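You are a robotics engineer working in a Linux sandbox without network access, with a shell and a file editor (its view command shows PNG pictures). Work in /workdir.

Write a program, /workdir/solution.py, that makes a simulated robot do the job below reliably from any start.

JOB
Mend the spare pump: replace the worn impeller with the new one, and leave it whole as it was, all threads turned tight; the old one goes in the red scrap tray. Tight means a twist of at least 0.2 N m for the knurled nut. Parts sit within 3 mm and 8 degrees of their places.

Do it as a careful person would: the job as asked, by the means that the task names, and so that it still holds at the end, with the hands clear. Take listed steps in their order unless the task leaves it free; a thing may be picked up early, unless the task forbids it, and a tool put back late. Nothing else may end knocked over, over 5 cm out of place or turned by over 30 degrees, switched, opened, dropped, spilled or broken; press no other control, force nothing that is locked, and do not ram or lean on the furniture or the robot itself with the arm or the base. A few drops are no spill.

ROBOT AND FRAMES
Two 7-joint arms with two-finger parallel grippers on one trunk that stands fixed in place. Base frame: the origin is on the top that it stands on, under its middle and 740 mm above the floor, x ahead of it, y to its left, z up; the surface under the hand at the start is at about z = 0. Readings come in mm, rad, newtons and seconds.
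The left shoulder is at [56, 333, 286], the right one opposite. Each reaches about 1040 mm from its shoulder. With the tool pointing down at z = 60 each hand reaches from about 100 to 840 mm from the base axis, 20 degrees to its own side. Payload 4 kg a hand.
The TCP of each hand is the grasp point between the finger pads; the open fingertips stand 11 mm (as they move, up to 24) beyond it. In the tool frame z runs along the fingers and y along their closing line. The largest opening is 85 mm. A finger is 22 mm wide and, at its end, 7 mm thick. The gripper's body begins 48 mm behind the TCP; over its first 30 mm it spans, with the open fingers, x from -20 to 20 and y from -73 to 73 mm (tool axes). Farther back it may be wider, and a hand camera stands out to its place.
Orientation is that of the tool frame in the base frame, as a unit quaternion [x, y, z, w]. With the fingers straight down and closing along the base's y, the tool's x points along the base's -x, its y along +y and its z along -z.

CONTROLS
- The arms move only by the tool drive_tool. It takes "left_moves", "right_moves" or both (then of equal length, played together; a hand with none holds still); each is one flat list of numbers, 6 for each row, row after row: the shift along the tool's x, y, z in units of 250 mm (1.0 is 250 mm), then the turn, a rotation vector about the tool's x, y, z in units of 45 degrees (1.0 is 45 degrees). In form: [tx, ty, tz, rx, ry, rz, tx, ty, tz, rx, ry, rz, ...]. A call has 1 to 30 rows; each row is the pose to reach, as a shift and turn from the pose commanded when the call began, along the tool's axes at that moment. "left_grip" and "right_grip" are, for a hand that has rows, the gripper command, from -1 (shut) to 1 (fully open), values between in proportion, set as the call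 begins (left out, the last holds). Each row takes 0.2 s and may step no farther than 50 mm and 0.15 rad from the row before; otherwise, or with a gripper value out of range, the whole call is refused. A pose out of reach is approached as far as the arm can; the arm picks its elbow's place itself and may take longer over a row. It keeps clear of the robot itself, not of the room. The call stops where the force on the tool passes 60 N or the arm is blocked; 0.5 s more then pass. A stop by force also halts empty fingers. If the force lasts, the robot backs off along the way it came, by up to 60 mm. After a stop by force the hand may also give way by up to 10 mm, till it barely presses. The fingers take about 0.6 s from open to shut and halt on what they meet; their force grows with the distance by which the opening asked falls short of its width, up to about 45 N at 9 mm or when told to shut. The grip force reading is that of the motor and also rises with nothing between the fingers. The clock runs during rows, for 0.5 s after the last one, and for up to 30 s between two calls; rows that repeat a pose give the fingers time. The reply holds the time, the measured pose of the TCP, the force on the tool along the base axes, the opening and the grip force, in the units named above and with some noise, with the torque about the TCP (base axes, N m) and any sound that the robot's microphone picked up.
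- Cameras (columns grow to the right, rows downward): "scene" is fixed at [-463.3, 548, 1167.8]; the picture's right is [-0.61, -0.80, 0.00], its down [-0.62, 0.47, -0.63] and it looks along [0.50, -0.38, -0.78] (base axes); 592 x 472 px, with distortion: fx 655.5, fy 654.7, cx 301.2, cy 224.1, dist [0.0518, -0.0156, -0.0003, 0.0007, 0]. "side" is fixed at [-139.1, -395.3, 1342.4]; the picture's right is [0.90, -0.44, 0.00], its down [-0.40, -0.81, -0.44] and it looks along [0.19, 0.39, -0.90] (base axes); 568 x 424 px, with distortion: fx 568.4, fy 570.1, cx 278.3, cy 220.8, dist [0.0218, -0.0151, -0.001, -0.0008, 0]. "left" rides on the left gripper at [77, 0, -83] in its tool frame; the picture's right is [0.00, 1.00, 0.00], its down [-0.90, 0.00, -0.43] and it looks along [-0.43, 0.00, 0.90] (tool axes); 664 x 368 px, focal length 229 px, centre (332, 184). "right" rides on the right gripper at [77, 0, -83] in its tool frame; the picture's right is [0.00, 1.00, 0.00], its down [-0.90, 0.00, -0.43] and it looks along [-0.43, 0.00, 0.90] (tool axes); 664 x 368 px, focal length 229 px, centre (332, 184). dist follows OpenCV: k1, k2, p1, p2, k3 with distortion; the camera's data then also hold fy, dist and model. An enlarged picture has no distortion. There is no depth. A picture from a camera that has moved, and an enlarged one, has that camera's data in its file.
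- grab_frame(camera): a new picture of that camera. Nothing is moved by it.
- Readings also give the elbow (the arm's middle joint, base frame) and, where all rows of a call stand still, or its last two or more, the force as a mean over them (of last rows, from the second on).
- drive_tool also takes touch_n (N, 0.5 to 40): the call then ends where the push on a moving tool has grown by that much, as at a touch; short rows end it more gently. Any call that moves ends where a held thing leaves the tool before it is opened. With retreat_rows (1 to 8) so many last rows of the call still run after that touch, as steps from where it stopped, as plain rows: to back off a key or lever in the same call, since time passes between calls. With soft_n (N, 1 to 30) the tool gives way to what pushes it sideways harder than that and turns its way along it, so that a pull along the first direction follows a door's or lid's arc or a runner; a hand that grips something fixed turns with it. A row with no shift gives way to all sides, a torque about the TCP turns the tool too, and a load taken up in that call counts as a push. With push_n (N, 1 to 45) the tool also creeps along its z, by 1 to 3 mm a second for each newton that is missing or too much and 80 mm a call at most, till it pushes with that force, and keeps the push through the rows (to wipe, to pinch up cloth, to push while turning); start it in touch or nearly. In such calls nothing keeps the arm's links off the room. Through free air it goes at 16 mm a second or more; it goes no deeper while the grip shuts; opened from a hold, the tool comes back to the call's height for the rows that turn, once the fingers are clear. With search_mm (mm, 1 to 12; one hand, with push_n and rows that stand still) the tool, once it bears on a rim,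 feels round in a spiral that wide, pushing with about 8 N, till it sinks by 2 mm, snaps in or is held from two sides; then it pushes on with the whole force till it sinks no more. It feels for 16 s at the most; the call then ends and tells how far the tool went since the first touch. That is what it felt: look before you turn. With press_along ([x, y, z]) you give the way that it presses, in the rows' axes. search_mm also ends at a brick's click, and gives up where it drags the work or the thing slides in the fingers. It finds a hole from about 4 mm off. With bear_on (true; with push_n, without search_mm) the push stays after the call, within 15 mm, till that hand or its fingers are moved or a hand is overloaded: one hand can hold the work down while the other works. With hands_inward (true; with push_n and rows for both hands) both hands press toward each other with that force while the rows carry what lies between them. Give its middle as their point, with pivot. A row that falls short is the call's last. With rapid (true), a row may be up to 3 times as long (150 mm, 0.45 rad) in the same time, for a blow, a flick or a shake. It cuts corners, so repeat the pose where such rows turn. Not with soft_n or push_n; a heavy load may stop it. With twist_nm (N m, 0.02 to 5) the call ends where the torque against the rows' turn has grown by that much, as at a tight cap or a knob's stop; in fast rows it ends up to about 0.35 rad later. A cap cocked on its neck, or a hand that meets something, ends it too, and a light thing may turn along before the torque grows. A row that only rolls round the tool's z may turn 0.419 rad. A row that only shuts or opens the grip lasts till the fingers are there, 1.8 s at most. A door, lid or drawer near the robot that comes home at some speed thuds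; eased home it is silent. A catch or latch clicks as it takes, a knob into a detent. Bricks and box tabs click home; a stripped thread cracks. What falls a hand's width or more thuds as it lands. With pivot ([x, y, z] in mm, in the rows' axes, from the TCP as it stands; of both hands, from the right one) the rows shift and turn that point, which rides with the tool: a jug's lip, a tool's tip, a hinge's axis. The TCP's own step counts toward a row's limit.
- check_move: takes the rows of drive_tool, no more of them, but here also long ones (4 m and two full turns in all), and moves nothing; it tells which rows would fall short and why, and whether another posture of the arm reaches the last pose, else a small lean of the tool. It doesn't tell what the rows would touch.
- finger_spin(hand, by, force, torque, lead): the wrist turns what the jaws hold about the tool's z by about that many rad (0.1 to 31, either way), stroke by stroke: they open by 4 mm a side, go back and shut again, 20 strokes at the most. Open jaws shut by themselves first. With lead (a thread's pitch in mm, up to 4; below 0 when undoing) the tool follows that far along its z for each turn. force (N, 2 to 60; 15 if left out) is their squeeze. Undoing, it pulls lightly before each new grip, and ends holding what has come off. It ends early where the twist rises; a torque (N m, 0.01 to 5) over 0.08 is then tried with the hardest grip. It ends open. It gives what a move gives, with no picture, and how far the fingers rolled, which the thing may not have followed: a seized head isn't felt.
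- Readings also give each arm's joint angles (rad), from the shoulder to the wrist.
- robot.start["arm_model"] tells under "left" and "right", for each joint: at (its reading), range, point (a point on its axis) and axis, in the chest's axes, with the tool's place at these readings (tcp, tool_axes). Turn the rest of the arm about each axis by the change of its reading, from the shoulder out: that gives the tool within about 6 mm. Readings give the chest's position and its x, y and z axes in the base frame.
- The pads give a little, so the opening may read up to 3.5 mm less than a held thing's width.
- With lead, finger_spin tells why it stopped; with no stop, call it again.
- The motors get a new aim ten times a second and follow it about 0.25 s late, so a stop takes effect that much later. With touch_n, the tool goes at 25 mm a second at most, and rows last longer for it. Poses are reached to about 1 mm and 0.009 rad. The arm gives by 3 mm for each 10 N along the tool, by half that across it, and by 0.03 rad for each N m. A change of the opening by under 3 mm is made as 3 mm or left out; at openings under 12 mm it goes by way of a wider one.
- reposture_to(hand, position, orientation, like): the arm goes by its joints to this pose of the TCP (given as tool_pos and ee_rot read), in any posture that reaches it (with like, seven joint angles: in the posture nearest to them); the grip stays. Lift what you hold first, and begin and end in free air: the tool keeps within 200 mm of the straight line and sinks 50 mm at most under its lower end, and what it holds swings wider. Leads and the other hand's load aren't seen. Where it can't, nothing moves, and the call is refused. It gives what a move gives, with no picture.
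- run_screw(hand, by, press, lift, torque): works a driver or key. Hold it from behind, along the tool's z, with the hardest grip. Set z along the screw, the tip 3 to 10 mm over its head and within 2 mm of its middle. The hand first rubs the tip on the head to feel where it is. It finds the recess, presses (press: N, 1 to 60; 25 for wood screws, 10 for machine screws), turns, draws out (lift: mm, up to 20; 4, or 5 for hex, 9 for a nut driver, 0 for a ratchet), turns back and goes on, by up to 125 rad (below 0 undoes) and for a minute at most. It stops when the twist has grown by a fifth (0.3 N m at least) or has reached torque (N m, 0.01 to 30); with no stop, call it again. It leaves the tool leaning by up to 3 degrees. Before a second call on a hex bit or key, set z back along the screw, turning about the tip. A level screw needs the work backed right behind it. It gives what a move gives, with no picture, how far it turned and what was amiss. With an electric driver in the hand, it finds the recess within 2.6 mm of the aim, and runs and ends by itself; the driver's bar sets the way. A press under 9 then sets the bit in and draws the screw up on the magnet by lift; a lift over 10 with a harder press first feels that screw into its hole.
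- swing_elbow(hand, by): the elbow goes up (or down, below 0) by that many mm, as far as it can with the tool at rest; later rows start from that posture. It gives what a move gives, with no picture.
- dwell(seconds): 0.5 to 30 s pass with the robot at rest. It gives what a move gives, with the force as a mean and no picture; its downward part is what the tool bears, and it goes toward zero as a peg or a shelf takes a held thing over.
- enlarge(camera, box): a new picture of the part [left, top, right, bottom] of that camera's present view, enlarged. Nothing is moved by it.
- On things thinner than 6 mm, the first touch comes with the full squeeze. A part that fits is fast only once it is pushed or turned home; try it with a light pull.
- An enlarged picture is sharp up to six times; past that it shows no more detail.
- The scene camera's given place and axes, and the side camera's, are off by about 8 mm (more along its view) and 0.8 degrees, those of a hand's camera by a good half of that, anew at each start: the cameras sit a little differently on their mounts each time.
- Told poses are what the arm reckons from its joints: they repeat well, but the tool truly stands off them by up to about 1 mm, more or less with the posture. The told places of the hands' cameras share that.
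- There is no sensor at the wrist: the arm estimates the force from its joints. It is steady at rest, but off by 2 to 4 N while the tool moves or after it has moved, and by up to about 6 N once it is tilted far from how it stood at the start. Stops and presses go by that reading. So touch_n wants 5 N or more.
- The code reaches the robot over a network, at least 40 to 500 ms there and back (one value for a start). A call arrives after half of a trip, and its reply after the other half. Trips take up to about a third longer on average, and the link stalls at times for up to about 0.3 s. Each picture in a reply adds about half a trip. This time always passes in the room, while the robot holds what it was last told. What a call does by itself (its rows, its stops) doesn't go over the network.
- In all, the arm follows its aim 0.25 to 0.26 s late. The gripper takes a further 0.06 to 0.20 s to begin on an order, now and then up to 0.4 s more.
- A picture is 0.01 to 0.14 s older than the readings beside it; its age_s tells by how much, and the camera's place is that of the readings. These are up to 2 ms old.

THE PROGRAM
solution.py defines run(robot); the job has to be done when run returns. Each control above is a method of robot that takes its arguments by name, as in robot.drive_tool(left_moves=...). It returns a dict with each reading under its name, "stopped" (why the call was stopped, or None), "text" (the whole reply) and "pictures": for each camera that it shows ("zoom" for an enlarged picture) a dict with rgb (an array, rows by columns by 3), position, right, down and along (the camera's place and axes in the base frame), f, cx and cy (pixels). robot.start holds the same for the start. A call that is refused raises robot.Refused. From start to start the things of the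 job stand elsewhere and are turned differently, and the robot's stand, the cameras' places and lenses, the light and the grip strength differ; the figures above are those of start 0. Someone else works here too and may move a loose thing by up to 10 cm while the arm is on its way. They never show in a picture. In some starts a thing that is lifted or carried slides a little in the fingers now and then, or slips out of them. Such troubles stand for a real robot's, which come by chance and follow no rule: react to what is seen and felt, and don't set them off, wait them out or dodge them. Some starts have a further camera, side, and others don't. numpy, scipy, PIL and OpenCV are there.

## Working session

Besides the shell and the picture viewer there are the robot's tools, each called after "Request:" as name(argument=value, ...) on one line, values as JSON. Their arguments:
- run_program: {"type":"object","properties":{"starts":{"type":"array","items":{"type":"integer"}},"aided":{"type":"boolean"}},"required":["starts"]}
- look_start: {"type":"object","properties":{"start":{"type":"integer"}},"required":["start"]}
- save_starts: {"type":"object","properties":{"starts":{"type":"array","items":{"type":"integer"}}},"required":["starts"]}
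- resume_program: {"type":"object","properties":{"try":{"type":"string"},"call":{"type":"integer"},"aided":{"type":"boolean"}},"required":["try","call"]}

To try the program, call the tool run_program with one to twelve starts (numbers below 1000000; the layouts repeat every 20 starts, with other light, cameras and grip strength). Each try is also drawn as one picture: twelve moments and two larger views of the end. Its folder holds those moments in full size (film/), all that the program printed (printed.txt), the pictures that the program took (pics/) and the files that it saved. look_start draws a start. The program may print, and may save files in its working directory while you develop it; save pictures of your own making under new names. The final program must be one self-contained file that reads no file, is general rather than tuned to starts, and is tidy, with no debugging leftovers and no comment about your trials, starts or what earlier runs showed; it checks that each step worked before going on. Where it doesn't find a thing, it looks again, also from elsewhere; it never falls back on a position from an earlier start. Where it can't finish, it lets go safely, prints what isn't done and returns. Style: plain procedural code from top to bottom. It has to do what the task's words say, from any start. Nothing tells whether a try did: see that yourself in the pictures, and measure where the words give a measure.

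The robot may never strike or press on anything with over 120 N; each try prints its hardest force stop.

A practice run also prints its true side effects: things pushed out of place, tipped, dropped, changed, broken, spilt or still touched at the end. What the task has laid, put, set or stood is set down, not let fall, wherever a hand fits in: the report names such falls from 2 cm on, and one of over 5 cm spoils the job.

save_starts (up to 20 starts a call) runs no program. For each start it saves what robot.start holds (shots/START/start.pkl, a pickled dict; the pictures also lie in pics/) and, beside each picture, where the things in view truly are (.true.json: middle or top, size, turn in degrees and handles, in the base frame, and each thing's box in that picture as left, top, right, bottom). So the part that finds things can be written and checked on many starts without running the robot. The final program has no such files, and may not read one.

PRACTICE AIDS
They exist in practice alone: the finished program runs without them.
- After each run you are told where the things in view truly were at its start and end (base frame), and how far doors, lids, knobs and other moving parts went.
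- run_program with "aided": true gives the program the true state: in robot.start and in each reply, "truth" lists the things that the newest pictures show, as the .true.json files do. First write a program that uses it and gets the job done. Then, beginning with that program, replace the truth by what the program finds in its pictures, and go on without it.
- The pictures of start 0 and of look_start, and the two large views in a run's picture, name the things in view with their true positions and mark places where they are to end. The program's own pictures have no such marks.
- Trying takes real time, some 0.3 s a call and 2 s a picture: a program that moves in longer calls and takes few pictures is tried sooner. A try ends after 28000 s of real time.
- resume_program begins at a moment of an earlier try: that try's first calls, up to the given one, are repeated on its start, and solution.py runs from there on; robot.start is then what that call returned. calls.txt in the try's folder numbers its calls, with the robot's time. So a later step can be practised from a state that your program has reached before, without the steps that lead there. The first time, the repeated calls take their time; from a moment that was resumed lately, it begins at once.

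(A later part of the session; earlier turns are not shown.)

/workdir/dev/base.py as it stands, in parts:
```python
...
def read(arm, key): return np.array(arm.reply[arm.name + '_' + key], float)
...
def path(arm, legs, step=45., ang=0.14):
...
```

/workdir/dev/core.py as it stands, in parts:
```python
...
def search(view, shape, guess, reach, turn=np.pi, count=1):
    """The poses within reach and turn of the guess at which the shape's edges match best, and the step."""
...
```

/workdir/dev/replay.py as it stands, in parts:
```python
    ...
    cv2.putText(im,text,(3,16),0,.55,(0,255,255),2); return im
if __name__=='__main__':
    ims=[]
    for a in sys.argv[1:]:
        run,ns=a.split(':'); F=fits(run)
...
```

```bash
cd /workdir && cat > dev/L <<'EOF'
#!/bin/bash
# L run a b [width] [filter]
awk -v a=$2 -v b=$3 '$1>=a && $1<=b' /workdir/runs/$1/log.txt | sed 's/; the commanded pose.*//; s/np.float64//g; s/  */ /g; s/stopped in row \([0-9]*\) ([a-z]* hand): the /STOP\1 /; s/force on the tool changed by as much as was asked/touch/; s/torque grew by the amount asked/twist/; s/drive \[0.0 0.0 0.0 0.0\]/-/; s/ j[-0-9./]* / /' | grep -v "${5:-XXXX}" | cut -c1-${4:-200}
EOF
chmod +x dev/L; echo == 53; dev/L 018_start53 730 770 190 "look_at\|> lower"
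```

```text
== 53
 731 1588.9 fit nut guess [238.9 2.5 109.9 -178.4] -> [242.0 -0.1 114.0 -178.4] score 0.58 z err [4.0 -3.1 4.0 0.0] tilt 180
 731 1588.9 offset [-4.1 -1.8 -23.5 63.0]
 732 1592.6 . l drive [-4.1 1.8 37.5 0.0] {'touch_n': 10} -> [235.3 5.7 100.5] y118.7 F [0.5 0.5 0.0] T0.23 w25.3 
 733 1592.6 fit nut guess [238.8 2.9 77.0 -178.3] -> [238.6 1.2 77.7 -178.3] score 0.59 z err [3.6 -4.8 4.7 0.0] tilt 180
 733 1592.6 fit nut guess [238.8 2.9 77.0 -178.3] -> [238.3 1.7 77.0 -178.3] score 0.61 err [3.3 -4.3 4.0 0.0] tilt 180
 733 1592.6 offset [-5.0 -0.7 -23.5 63.0]
 734 1594.5 . l drive [-0.5 -0.9 6.0 0.0] -> [235.9 6.1 96.4] y118.7 F [0.6 1.6 5.4] T0.23 w25.3 
 735 1595.6 . l drive [-0.4 -0.2 1.9 0.0] -> [235.9 6.1 96.4] y118.7 F [-0.1 2.9 8.8] T0.23 w25.3 
 736 1596.8 . l drive [-0.4 -0.2 1.9 0.0] -> [235.9 6.1 96.3] y118.7 F [-0.6 1.6 13.0] T0.22 w25.3 
 737 1597.9 . l drive [-0.4 -0.2 1.8 0.0] -> [236.0 6.2 96.3] y118.7 F [-1.3 2.8 17.5] T0.23 w25.3 
 738 1599.0 . l drive [0.0 0.0 1.0 0.0] {'touch_n': 10} -> [236.0 6.3 96.0] y118.7 F [-1.5 3.4 19.5] T0.25 w25.3 
 739 1601.3 . l drive [ 0.0 0.0 13.0 0.0] {'touch_n': 6} -> [235.7 7.0 89.4] y118.7 F [1.2 0.1 1.1] T0.21 w25.3 STOP6 touch
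 739 1601.3 < lower 65.91520994454449
 740 1611.0 . l - {'push_n': 10, 'search_mm': 4} -> [236.8 5.1 87.9] y118.4 F [0.2 1.9 1.8] T0.19 w25.3 stopped in row 3 (left hand): it sank and bears again, or is held from two sides
 740 1611.0 < insert True
 741 1612.4 . l - {'left_grip': -0.11} -> [236.8 5.1 87.9] y118.4 F [0.9 2.1 1.1] T0.19 w38.1 
 742 1613.7 . l drive [ 0.5 0.5 -50.1 0.0] -> [236.6 5.4 138.0] y118.4 F [ 1.0 2.7 -2.3] T0.00 w38.1 
 743 1613.7 fit nut guess [239.8 1.1 64.4 -178.6] -> [239.0 2.7 64.9 -178.6] score 0.38 z err [4.0 -4.3 7.9 0.0] tilt 147
 743 1613.7 < put_in left
 743 1613.7 > screw_down left knurled nut
 744 1617.3 . l drive [ 3.2 -0.6 49.0 -0.0] {'touch_n': 10} -> [238.5 2.7 88.4] y118.4 F [2.5 1.4 1.4] T-0.02 w38.1 
 747 1621.1 . l drive [ 0.0 0.0 -0.0 -143.2] -> [238.8 2.6 89.1] y-98.3 F [ 0.7 0.7 -0.6] T0.03 w38.1 
 748 1622.6 . l - {'left_grip': -1.0} -> [238.1 2.9 89.0] y-98.5 F [-1.7 1.2 -0.1] T0.05 w25.6 
 749 1627.3 . l drive [ 0.0 0.0 0.8 286.5] {'twist_nm': 0.45} -> [237.7 3.0 89.1] y-24.7 F [-2.5 2.5 0.8] T0.05 w25.3 
 750 1629.2 . l - {'left_grip': -0.11} -> [237.7 2.9 88.8] y-24.7 F [ 1.1 0.8 -1.1] T0.07 w38.4 
 751 1633.8 . l drive [ 0.0 0.0 -0.0 -286.5] -> [239.1 2.3 87.8] y-98.3 F [ 1.2 0.5 -0.6] T0.09 w38.4 
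 752 1635.5 . l - {'left_grip': -1.0} -> [238.2 2.3 90.8] y-98.5 F [-1.3 1.5 6.5] T0.05 w14.1 
 752 1635.5 ! screw_down Slipped('the nut is not on its stud')
 752 1635.5 > recover knurled nut
 753 1637.5 . l - {'left_grip': -0.11} -> [238.2 2.4 90.8] y-98.5 F [ 1.1 0.2 -0.6] T0.06 w37.8 
 753 1637.5 > find knurled nut
 754 1638.9 . l drive [ -0.0 0.0 -49.8 -0.0] -> [238.9 2.8 137.9] y-98.5 F [ 1.9 1.4 -2.0] T0.03 w37.8 
 755 1644.7 . l repos -> [239.1 2.8 345.0] y118.6 F [ 0.6 0.8 -0.5] T-0.02 w37.8 
 757 1644.7 > recognise left knurled nut 150
 758 1644.7 fit nut guess [232.8 121.0 0.0 0.0] -> [233.1 120.8 0.0 -0.0] score 0.79 err [-3.9 23.8 -56.0 0.0] tilt 0
 758 1644.7 < recognise True
 758 1644.7 > put_in knurled nut
 758 1644.7 > pick_up knurled nut [238.9 2.5 56.0 0.0]
 758 1644.7 > grip left knurled nut 0.0
 759 1650.4 . l repos -> [232.8 121.1 138.1] y104.1 F [1.6 0.5 0.0] T0.03 w37.8 
 761 1652.0 . l - {'left_grip': -0.11} -> [232.8 120.9 138.2] y104.0 F [ 1.6 0.4 -0.1] T0.04 w37.8 
 762 1652.0 fit nut guess [233.1 120.8 0.0 -0.0] -> [233.8 113.6 0.0 -0.0] score 0.49 err [-3.2 16.6 -56.0 0.0] tilt 0
 763 1653.9 . l drive [7.4 0.7 0.2 0.0] -> [233.9 113.9 137.2] y104.1 F [0.7 0.8 1.0] T0.07 w37.8 
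 764 1659.3 . l drive [ 0.0 0.0 111.0 0.0] {'touch_n': 10} -> [234.6 113.1 39.8] y104.0 F [0.8 1.7 2.3] T0.12 w37.8 STOP3 touch
 765 1661.0 . l drive [ -0.0 0.3 -98.2 -0.0] -> [233.8 114.0 138.0] y104.1 F [ 0.9 0.4 -1.1] T-0.04 w37.8 
 765 1661.0 < grip False
 765 1661.0 > grip left knurled nut 0.0
 766 1669.7 . l repos -> [234.2 113.9 137.7] y-102.3 F [ 2.0 -0.5 -1.5] T0.11 w37.8 
 768 1671.4 . l - {'left_grip': -0.11} -> [234.2 113.9 137.7] y-102.3 F [ 2.0 -0.5 -1.5] T0.10 w37.8 
 769 1671.4 fit nut guess [233.8 113.6 0.0 -0.0] -> [249.2 98.0 -0.0 -0.0] score 0.18 err [12.2 1.0 -56.0 0.0] tilt 0
 770 1671.4 > recognise left knurled nut [233.8 113.6 0.0 -0.0] 130
 770 1671.4 < recognise False
 770 1671.4 > find knurled nut
```

```bash
cd /workdir && echo == 49; dev/L 018_start49 612 666 150 "grip':\|< \|> "| awk 'NR<=3 || NR>20'
```

```text
== 49
```

```bash
cd /workdir && dev/L 018_start53 705 730 170 " \. \|> \|< " | head -12; python3 dev/replay.py 018_start53:291,284,711,713,731,733,743,758,762; echo == 49; sed -n '/^ 61[0-9]/,/^ 667/p' runs/018_start49/log.txt | sed 's/; the commanded pose.*//; s/  */ /g' | grep -v "left_grip\|right_grip" | cut -c1-170 | tail -24
```

```text
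== 49
 637 1301.5 . r drive [ 0.4 -0.9 0.2 -0.0] -> [ 286.7 -208.5 82.9] y-8.0 F [ 0.4 0.8 -2.3] T0.45 w37.6 j-1.3/1.3 
 638 1302.5 . r drive [-0.0 0.9 -0.1 -0.0] -> [ 286.9 -207.4 82.9] y-8.0 F [ 0.1 1.0 -1.7] T0.45 w37.6 j-1.3/1.3 
 640 1310.1 . r drive [ 0.0 0.0 0.8 286.5] {'twist_nm': 0.45} -> [ 287.4 -207.1 80.7] y65.8 F [ 3.3 2.1 -0.8] T0.53 w25.6 j0.4/-2.1 
 642 1315.9 . r drive [ 0.0 0.0 -0.0 -286.5] -> [ 286.7 -207.3 82.5] y-7.6 F [ 1.7 0.4 -1.0] T0.36 w38.3 j-1.4/1.2 
 644 1324.5 . r drive [ 0.0 0.0 0.8 286.5] {'twist_nm': 0.45} -> [ 286.6 -207.4 80.7] y137.5 F [-0.8 1.0 -2.2] T0.25 w25.6 j-0.0/-1.2 stopped in row 11 (right hand): the 
 646 1327.5 . r drive [ 0.0 0.0 -0.0 -70.8] -> [ 286.5 -207.4 80.8] y-151.0 F [ 1.0 -0.6 -1.8] T0.25 w38.3 j-0.7/-0.7 
 647 1328.5 . r drive [ 0.2 0.3 -2.2 -0.0] -> [ 287.2 -207.9 83.7] y-151.4 F [ 1.2 -0.3 -2.1] T0.17 w38.3 j-0.7/-0.7 
 649 1331.0 . r drive [ 0.0 0.0 -0.0 22.9] -> [ 286.7 -207.8 82.9] y-174.0 F [ 2.9 0.9 -1.3] T0.67 w25.9 j-0.5/-0.8 
 651 1335.7 . r drive [ 0.0 0.0 -0.0 -166.2] -> [ 287.3 -207.7 83.2] y-8.0 F [ 0.5 -0.2 -1.8] T0.35 w37.6 j-1.4/1.2 
 653 1338.7 . r drive [ 0.0 0.0 0.8 286.5] {'twist_nm': 0.45} -> [ 287.1 -207.6 81.1] y-37.1 F [ 0.7 1.4 -3.3] T0.29 w25.2 j-1.1/1.0 stopped in row 2 (right hand): the to
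 655 1342.4 . r drive [ 0.0 0.0 -0.0 114.5] -> [ 287.1 -207.3 81.1] y-151.3 F [ 3.4 1.3 -0.3] T0.34 w38.0 j-0.0/-0.0 
 656 1343.5 . r drive [-0.3 0.1 -1.9 -0.0] -> [ 286.6 -207.5 83.3] y-150.9 F [ 3.4 1.7 -0.5] T0.25 w38.0 j-0.0/-0.0 
 658 1345.8 . r drive [ 0.0 0.0 -0.0 22.9] -> [ 286.6 -208.0 83.1] y-173.1 F [ 1.8 -0.2 -0.8] T0.49 w25.9 j0.2/-0.1 
 660 1350.3 . r drive [ 0.0 0.0 -0.0 -166.2] -> [ 287.1 -207.4 82.8] y-7.8 F [ 1.1 1.1 -2.5] T0.43 w37.6 j-1.2/1.4 
 662 1359.7 . r drive [ 0.0 0.0 0.8 286.5] {'twist_nm': 0.45} -> [ 287.2 -207.7 80.7] y66.2 F [ 3.0 2.3 -5.2] T0.72 w25.9 j0.3/-2.2 
 664 1362.4 . r drive [ 0.0 -0.0 -55.8 0.0] -> [ 285.9 -208.4 137.8] y65.5 F [ 2.8 -0.4 -2.2] T0.35 w38.3 j0.5/-2.3 
 665 1365.3 . r drive [ 0.0 0.0 -0.0 -143.2] -> [ 285.9 -208.1 138.0] y-150.9 F [ 1.3 1.8 -2.5] T0.29 w38.3 j-1.2/-0.7 
 666 1365.3 fit nut guess [286.9 -207.6 56.0 0.0] -> [287.6 -207.3 57.3 -0.0] score 0.58 z err [0.6 0.7 1.3 0.0] tilt 0
 666 1365.3 < screw_down False
 666 1365.3 > take_off knurled nut
 666 1365.3 > free_place knurled nut 
 666 1365.3 < free_place [228.0 -72.0 0.0 0.0]
 666 1365.3 > grip right knurled nut 0.0
 667 1370.0 . r repos -> [ 286.9 -207.8 137.6] y-151.4 F [ 1.4 -0.1 -0.7] T0.11 w38.3 j-0.0/-0.0 Traceback (most recent call last):
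  File "/workdir/dev/replay.py", line 31, in <module>
    im=picture(run,n)['rgb']; cv2.putText(im,'%s %d'%(run,n),(3,16),0,.55,(0,255,255),2); ims.append(im); continue
       ~~~~~~~^^^^^^^
  File "/workdir/dev/replay.py", line 12, in picture
    b=files[calls.index(n)][:-4]
            ~~~~~~~~~~~^^^
ValueError: 711 is not in list
```

View /workdir/view/s.png

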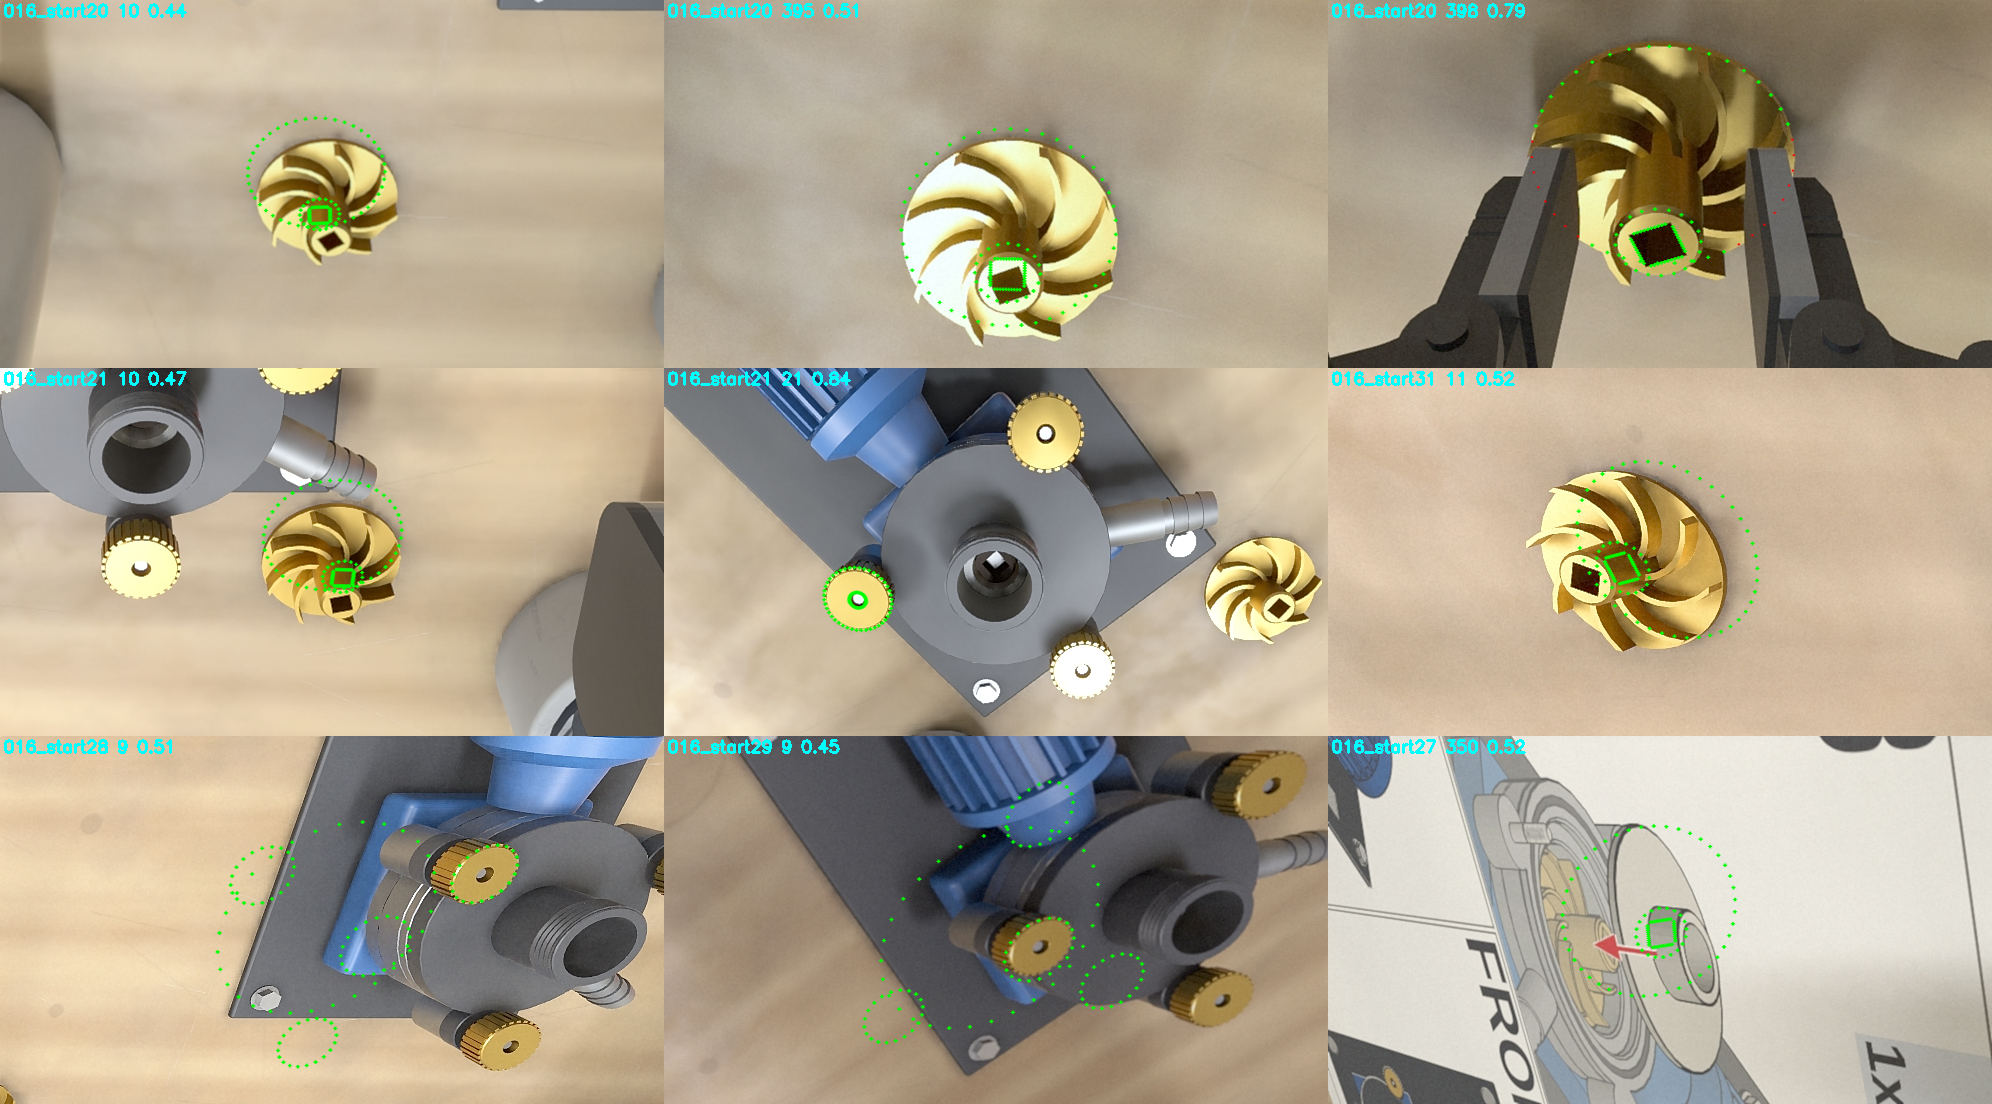

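```bash
cd /workdir && python3 - <<'EOF'
s=open('dev/replay.py').read()
s=s.replace("    b=files[calls.index(n)][:-4]","    n=max(c for c in calls if c<=n)\n    b=files[calls.index(n)][:-4]")
s=s.replace("if __name__=='__main__':\n","if __name__=='__main__':\n    if os.path.exists('/workdir/view/s.png'): os.remove('/workdir/view/s.png')\n")
open('dev/replay.py','w').write(s)
EOF
cat > dev/twists.py <<'EOF'
import sys,glob,re
for d in sorted(glob.glob('/workdir/runs/'+sys.argv[1])):
    L=open(d+'/log.txt').read().split('\n'); on=False; out=[]
    for i,l in enumerate(L):
        if '> screw_down' in l: on=True; out=[]
        if '< screw_down' in l or '! screw_down' in l: on=False; print(d[-7:],l.split()[0],l.split()[-1][:5],' '.join(out))
        if on and ('twist_nm' in l or ' 22.9]' in l):
            T=lambda x: float(re.search(r' T(-?[\d.]+)',x).group(1))
            try: out.append(('p' if 'twist_nm' not in l else 's' if 'stopped' in l else '')+'%d'%round(100*(T(l)-T(L[i+1]))))
            except: pass
EOF
python3 dev/twists.py '018_*'; python3 dev/replay.py 018_start53:291,284,722,728,731,733,743,758,762
```

```text
start40 561 False 12 -10 -14 -16 -4 6 -2 s1 p-24 1 s-4 p26 s-9 p21 s16 p12 -12 12 s8 p15 s-17 p19 18 s0 p11 2
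start40 704 True -6 -6 7 8 16 -24 11 s-30 p24 s-34 p38
start40 813 True -7 -15 -10 12 -11 13 -11 21 s1 p31 s-8 p27 s-8 p27 s-8 p32 s-10 p44
start40 889 True -5 1 -3 6 5 7 0 s-11 p38
start41 547 True 2 15 9 13 6 4 -2 2 4 -8 -5 10 s-3 p52
start41 641 True 24 0 2 3 -1 2 12 -2 0 2 3 0 s-25 p43
start41 813 True -3 -2 5 -1 6 -11 -5 s-31 p12 s-4 p3 s-2 p27 s-3 p14 s-10 p10 s3 p26 s4 p27 s-3 p11 20 s-13 p26 s-4 p31 s-10 p18 s3 p32
start42 515 True 3 6 2 -2 8 -3 16 s-3 p32
start42 603 True -2 -5 -14 -3 6 -19 1 s-15 p18 s-11 p12 8 s-27 p38
start42 774 True -14 -7 24 -19 18 -35 -28 s-31 p-4 s-9 p1 s-30 p11 s-15 p14 s-9 p23 s9 p11 s-18 p24 s-9 p18 11 s-17 p9 s-6 p26 s0 p33
start45 654 False 4 0 6 4 0 -2 -3 s0 p26 s-19 p4 -7 s-19 p11 s-9 p12 s-5 p19 s-22 p1 s1 p21 s-10 p10 s-2 p17 s-4 p11 s-7 p20 s-19 p22 18 s-15 p11 s-5 p16 s-5 p27 s-12 p14 25 s-1 p27 s0
start45 870 True 6 -8 2 16 4 6 -2 s-13 p17 s-8 p15 s-37 p32 s-2 p2 s-1 p-24 s-10 p30 s-17 p3 s-24 p19 s-9 p41
start45 986 True 1 -12 5 3 11 1 -7 8 25 s-3 p22 16 s-9 p8 s2 p19 s-13 p20 s-2 p40
start45 1059 True 3 -9 3 5 1 4 4 s-22 p35
start48 620 True -3 -1 21 10 8 30 0 s-17 p24 s-24 p0 s-12 p13 s-11 p8 s-12 p11 15 s3 p10 28 s-13 p6 s-16 p33
start48 668 stud' -10
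start49 477 True 1 -1 6 13 3 -1 -3 s-10 p36
start49 666 False 1 21 6 2 -1 19 11 s-21 p22 s-3 p15 s-18 p-5 s-12 p11 -10 s-7 p16 s-5 p19 17 s0 p17 s-21 p21 s-20 p-2 18 s-14 p21 s-20 p24 21
start49 909 False 2 1 9 -3 -2 -2 -2 s-13 p24 s-9 p9 11 s-12 p11 5 20 s-10 p23 s-10 p25 s-10 p16 s6 p25 s-5 p23 s-3 p26 s-5 p19 31
start49 1211 False 5 0 4 -1 -4 -4 6 s-18 p11 s-4 p-9 s8 p-6 s1 p3 -3 s-8 p-9 s-9 p-4 s4 p13 12 s-7 p10 s-8 p9 s-7 p16 s-3 p-1 s-22 p19 s-8 p31 s-19 p1 s-5 p10 s-11 p21 22
start52 621 True 18 1 2 12 14 -1 2 s-22 p18 s-9 p22 s-11 p16 s-26 p22 s-16 p21 s-18 p18 s-19 p25 s-12 p30 s-6 p21 s-10 p23 s-11 p41
start52 739 True -4 -18 -10 11 6 -3 -14 7 17 s3 p1 2 -13 17 s-16 p29 s0 p52
start52 872 True 0 -14 9 2 7 6 -13 s-10 p16 s-9 p21 s-11 p25 35
start53 549 True 5 -3 2 -1 6 1 0 s-11 p26 s-14 p24 s-16 p19 s-7 p19 25 s-14 p21 28 s-15 p34
start53 706 True 2 -2 -3 -5 4 0 3 s-21 p21 s-10 p15 20 s-12 p13 s-16 p21 24 s3 p24 s-5 p26 s-16 p26 s-9 p28 12 s-7 p35
start53 752 stud' -2
start58 664 False 1 2 -7 -7 5 4 -13 s-13 p-7 s0 p3 s-10 p3 s0 p6 s-16 p12 s15 p4 s3 p12 s1 p13 s-11 p6 s-6 p12 s-8 p2 s-27 p2 s-29 p14 8 s-12 p12 s-8 p18 9 s-2 p26 s-6 p16 s-13 p22 s-6 p18 s-2
start58 793 True 6 -5 4 -7 -1 3 4 s-18 p34
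start58 867 True 9 -3 3 -2 -7 19 10 s-2 p33
start58 1016 True -6 -4 5 4 -5 2 3 26 s-17 p8 s-13 p30 s-20 p14 s-15 p25 s-14 p19 s4 p14 s-21 p31 32
```

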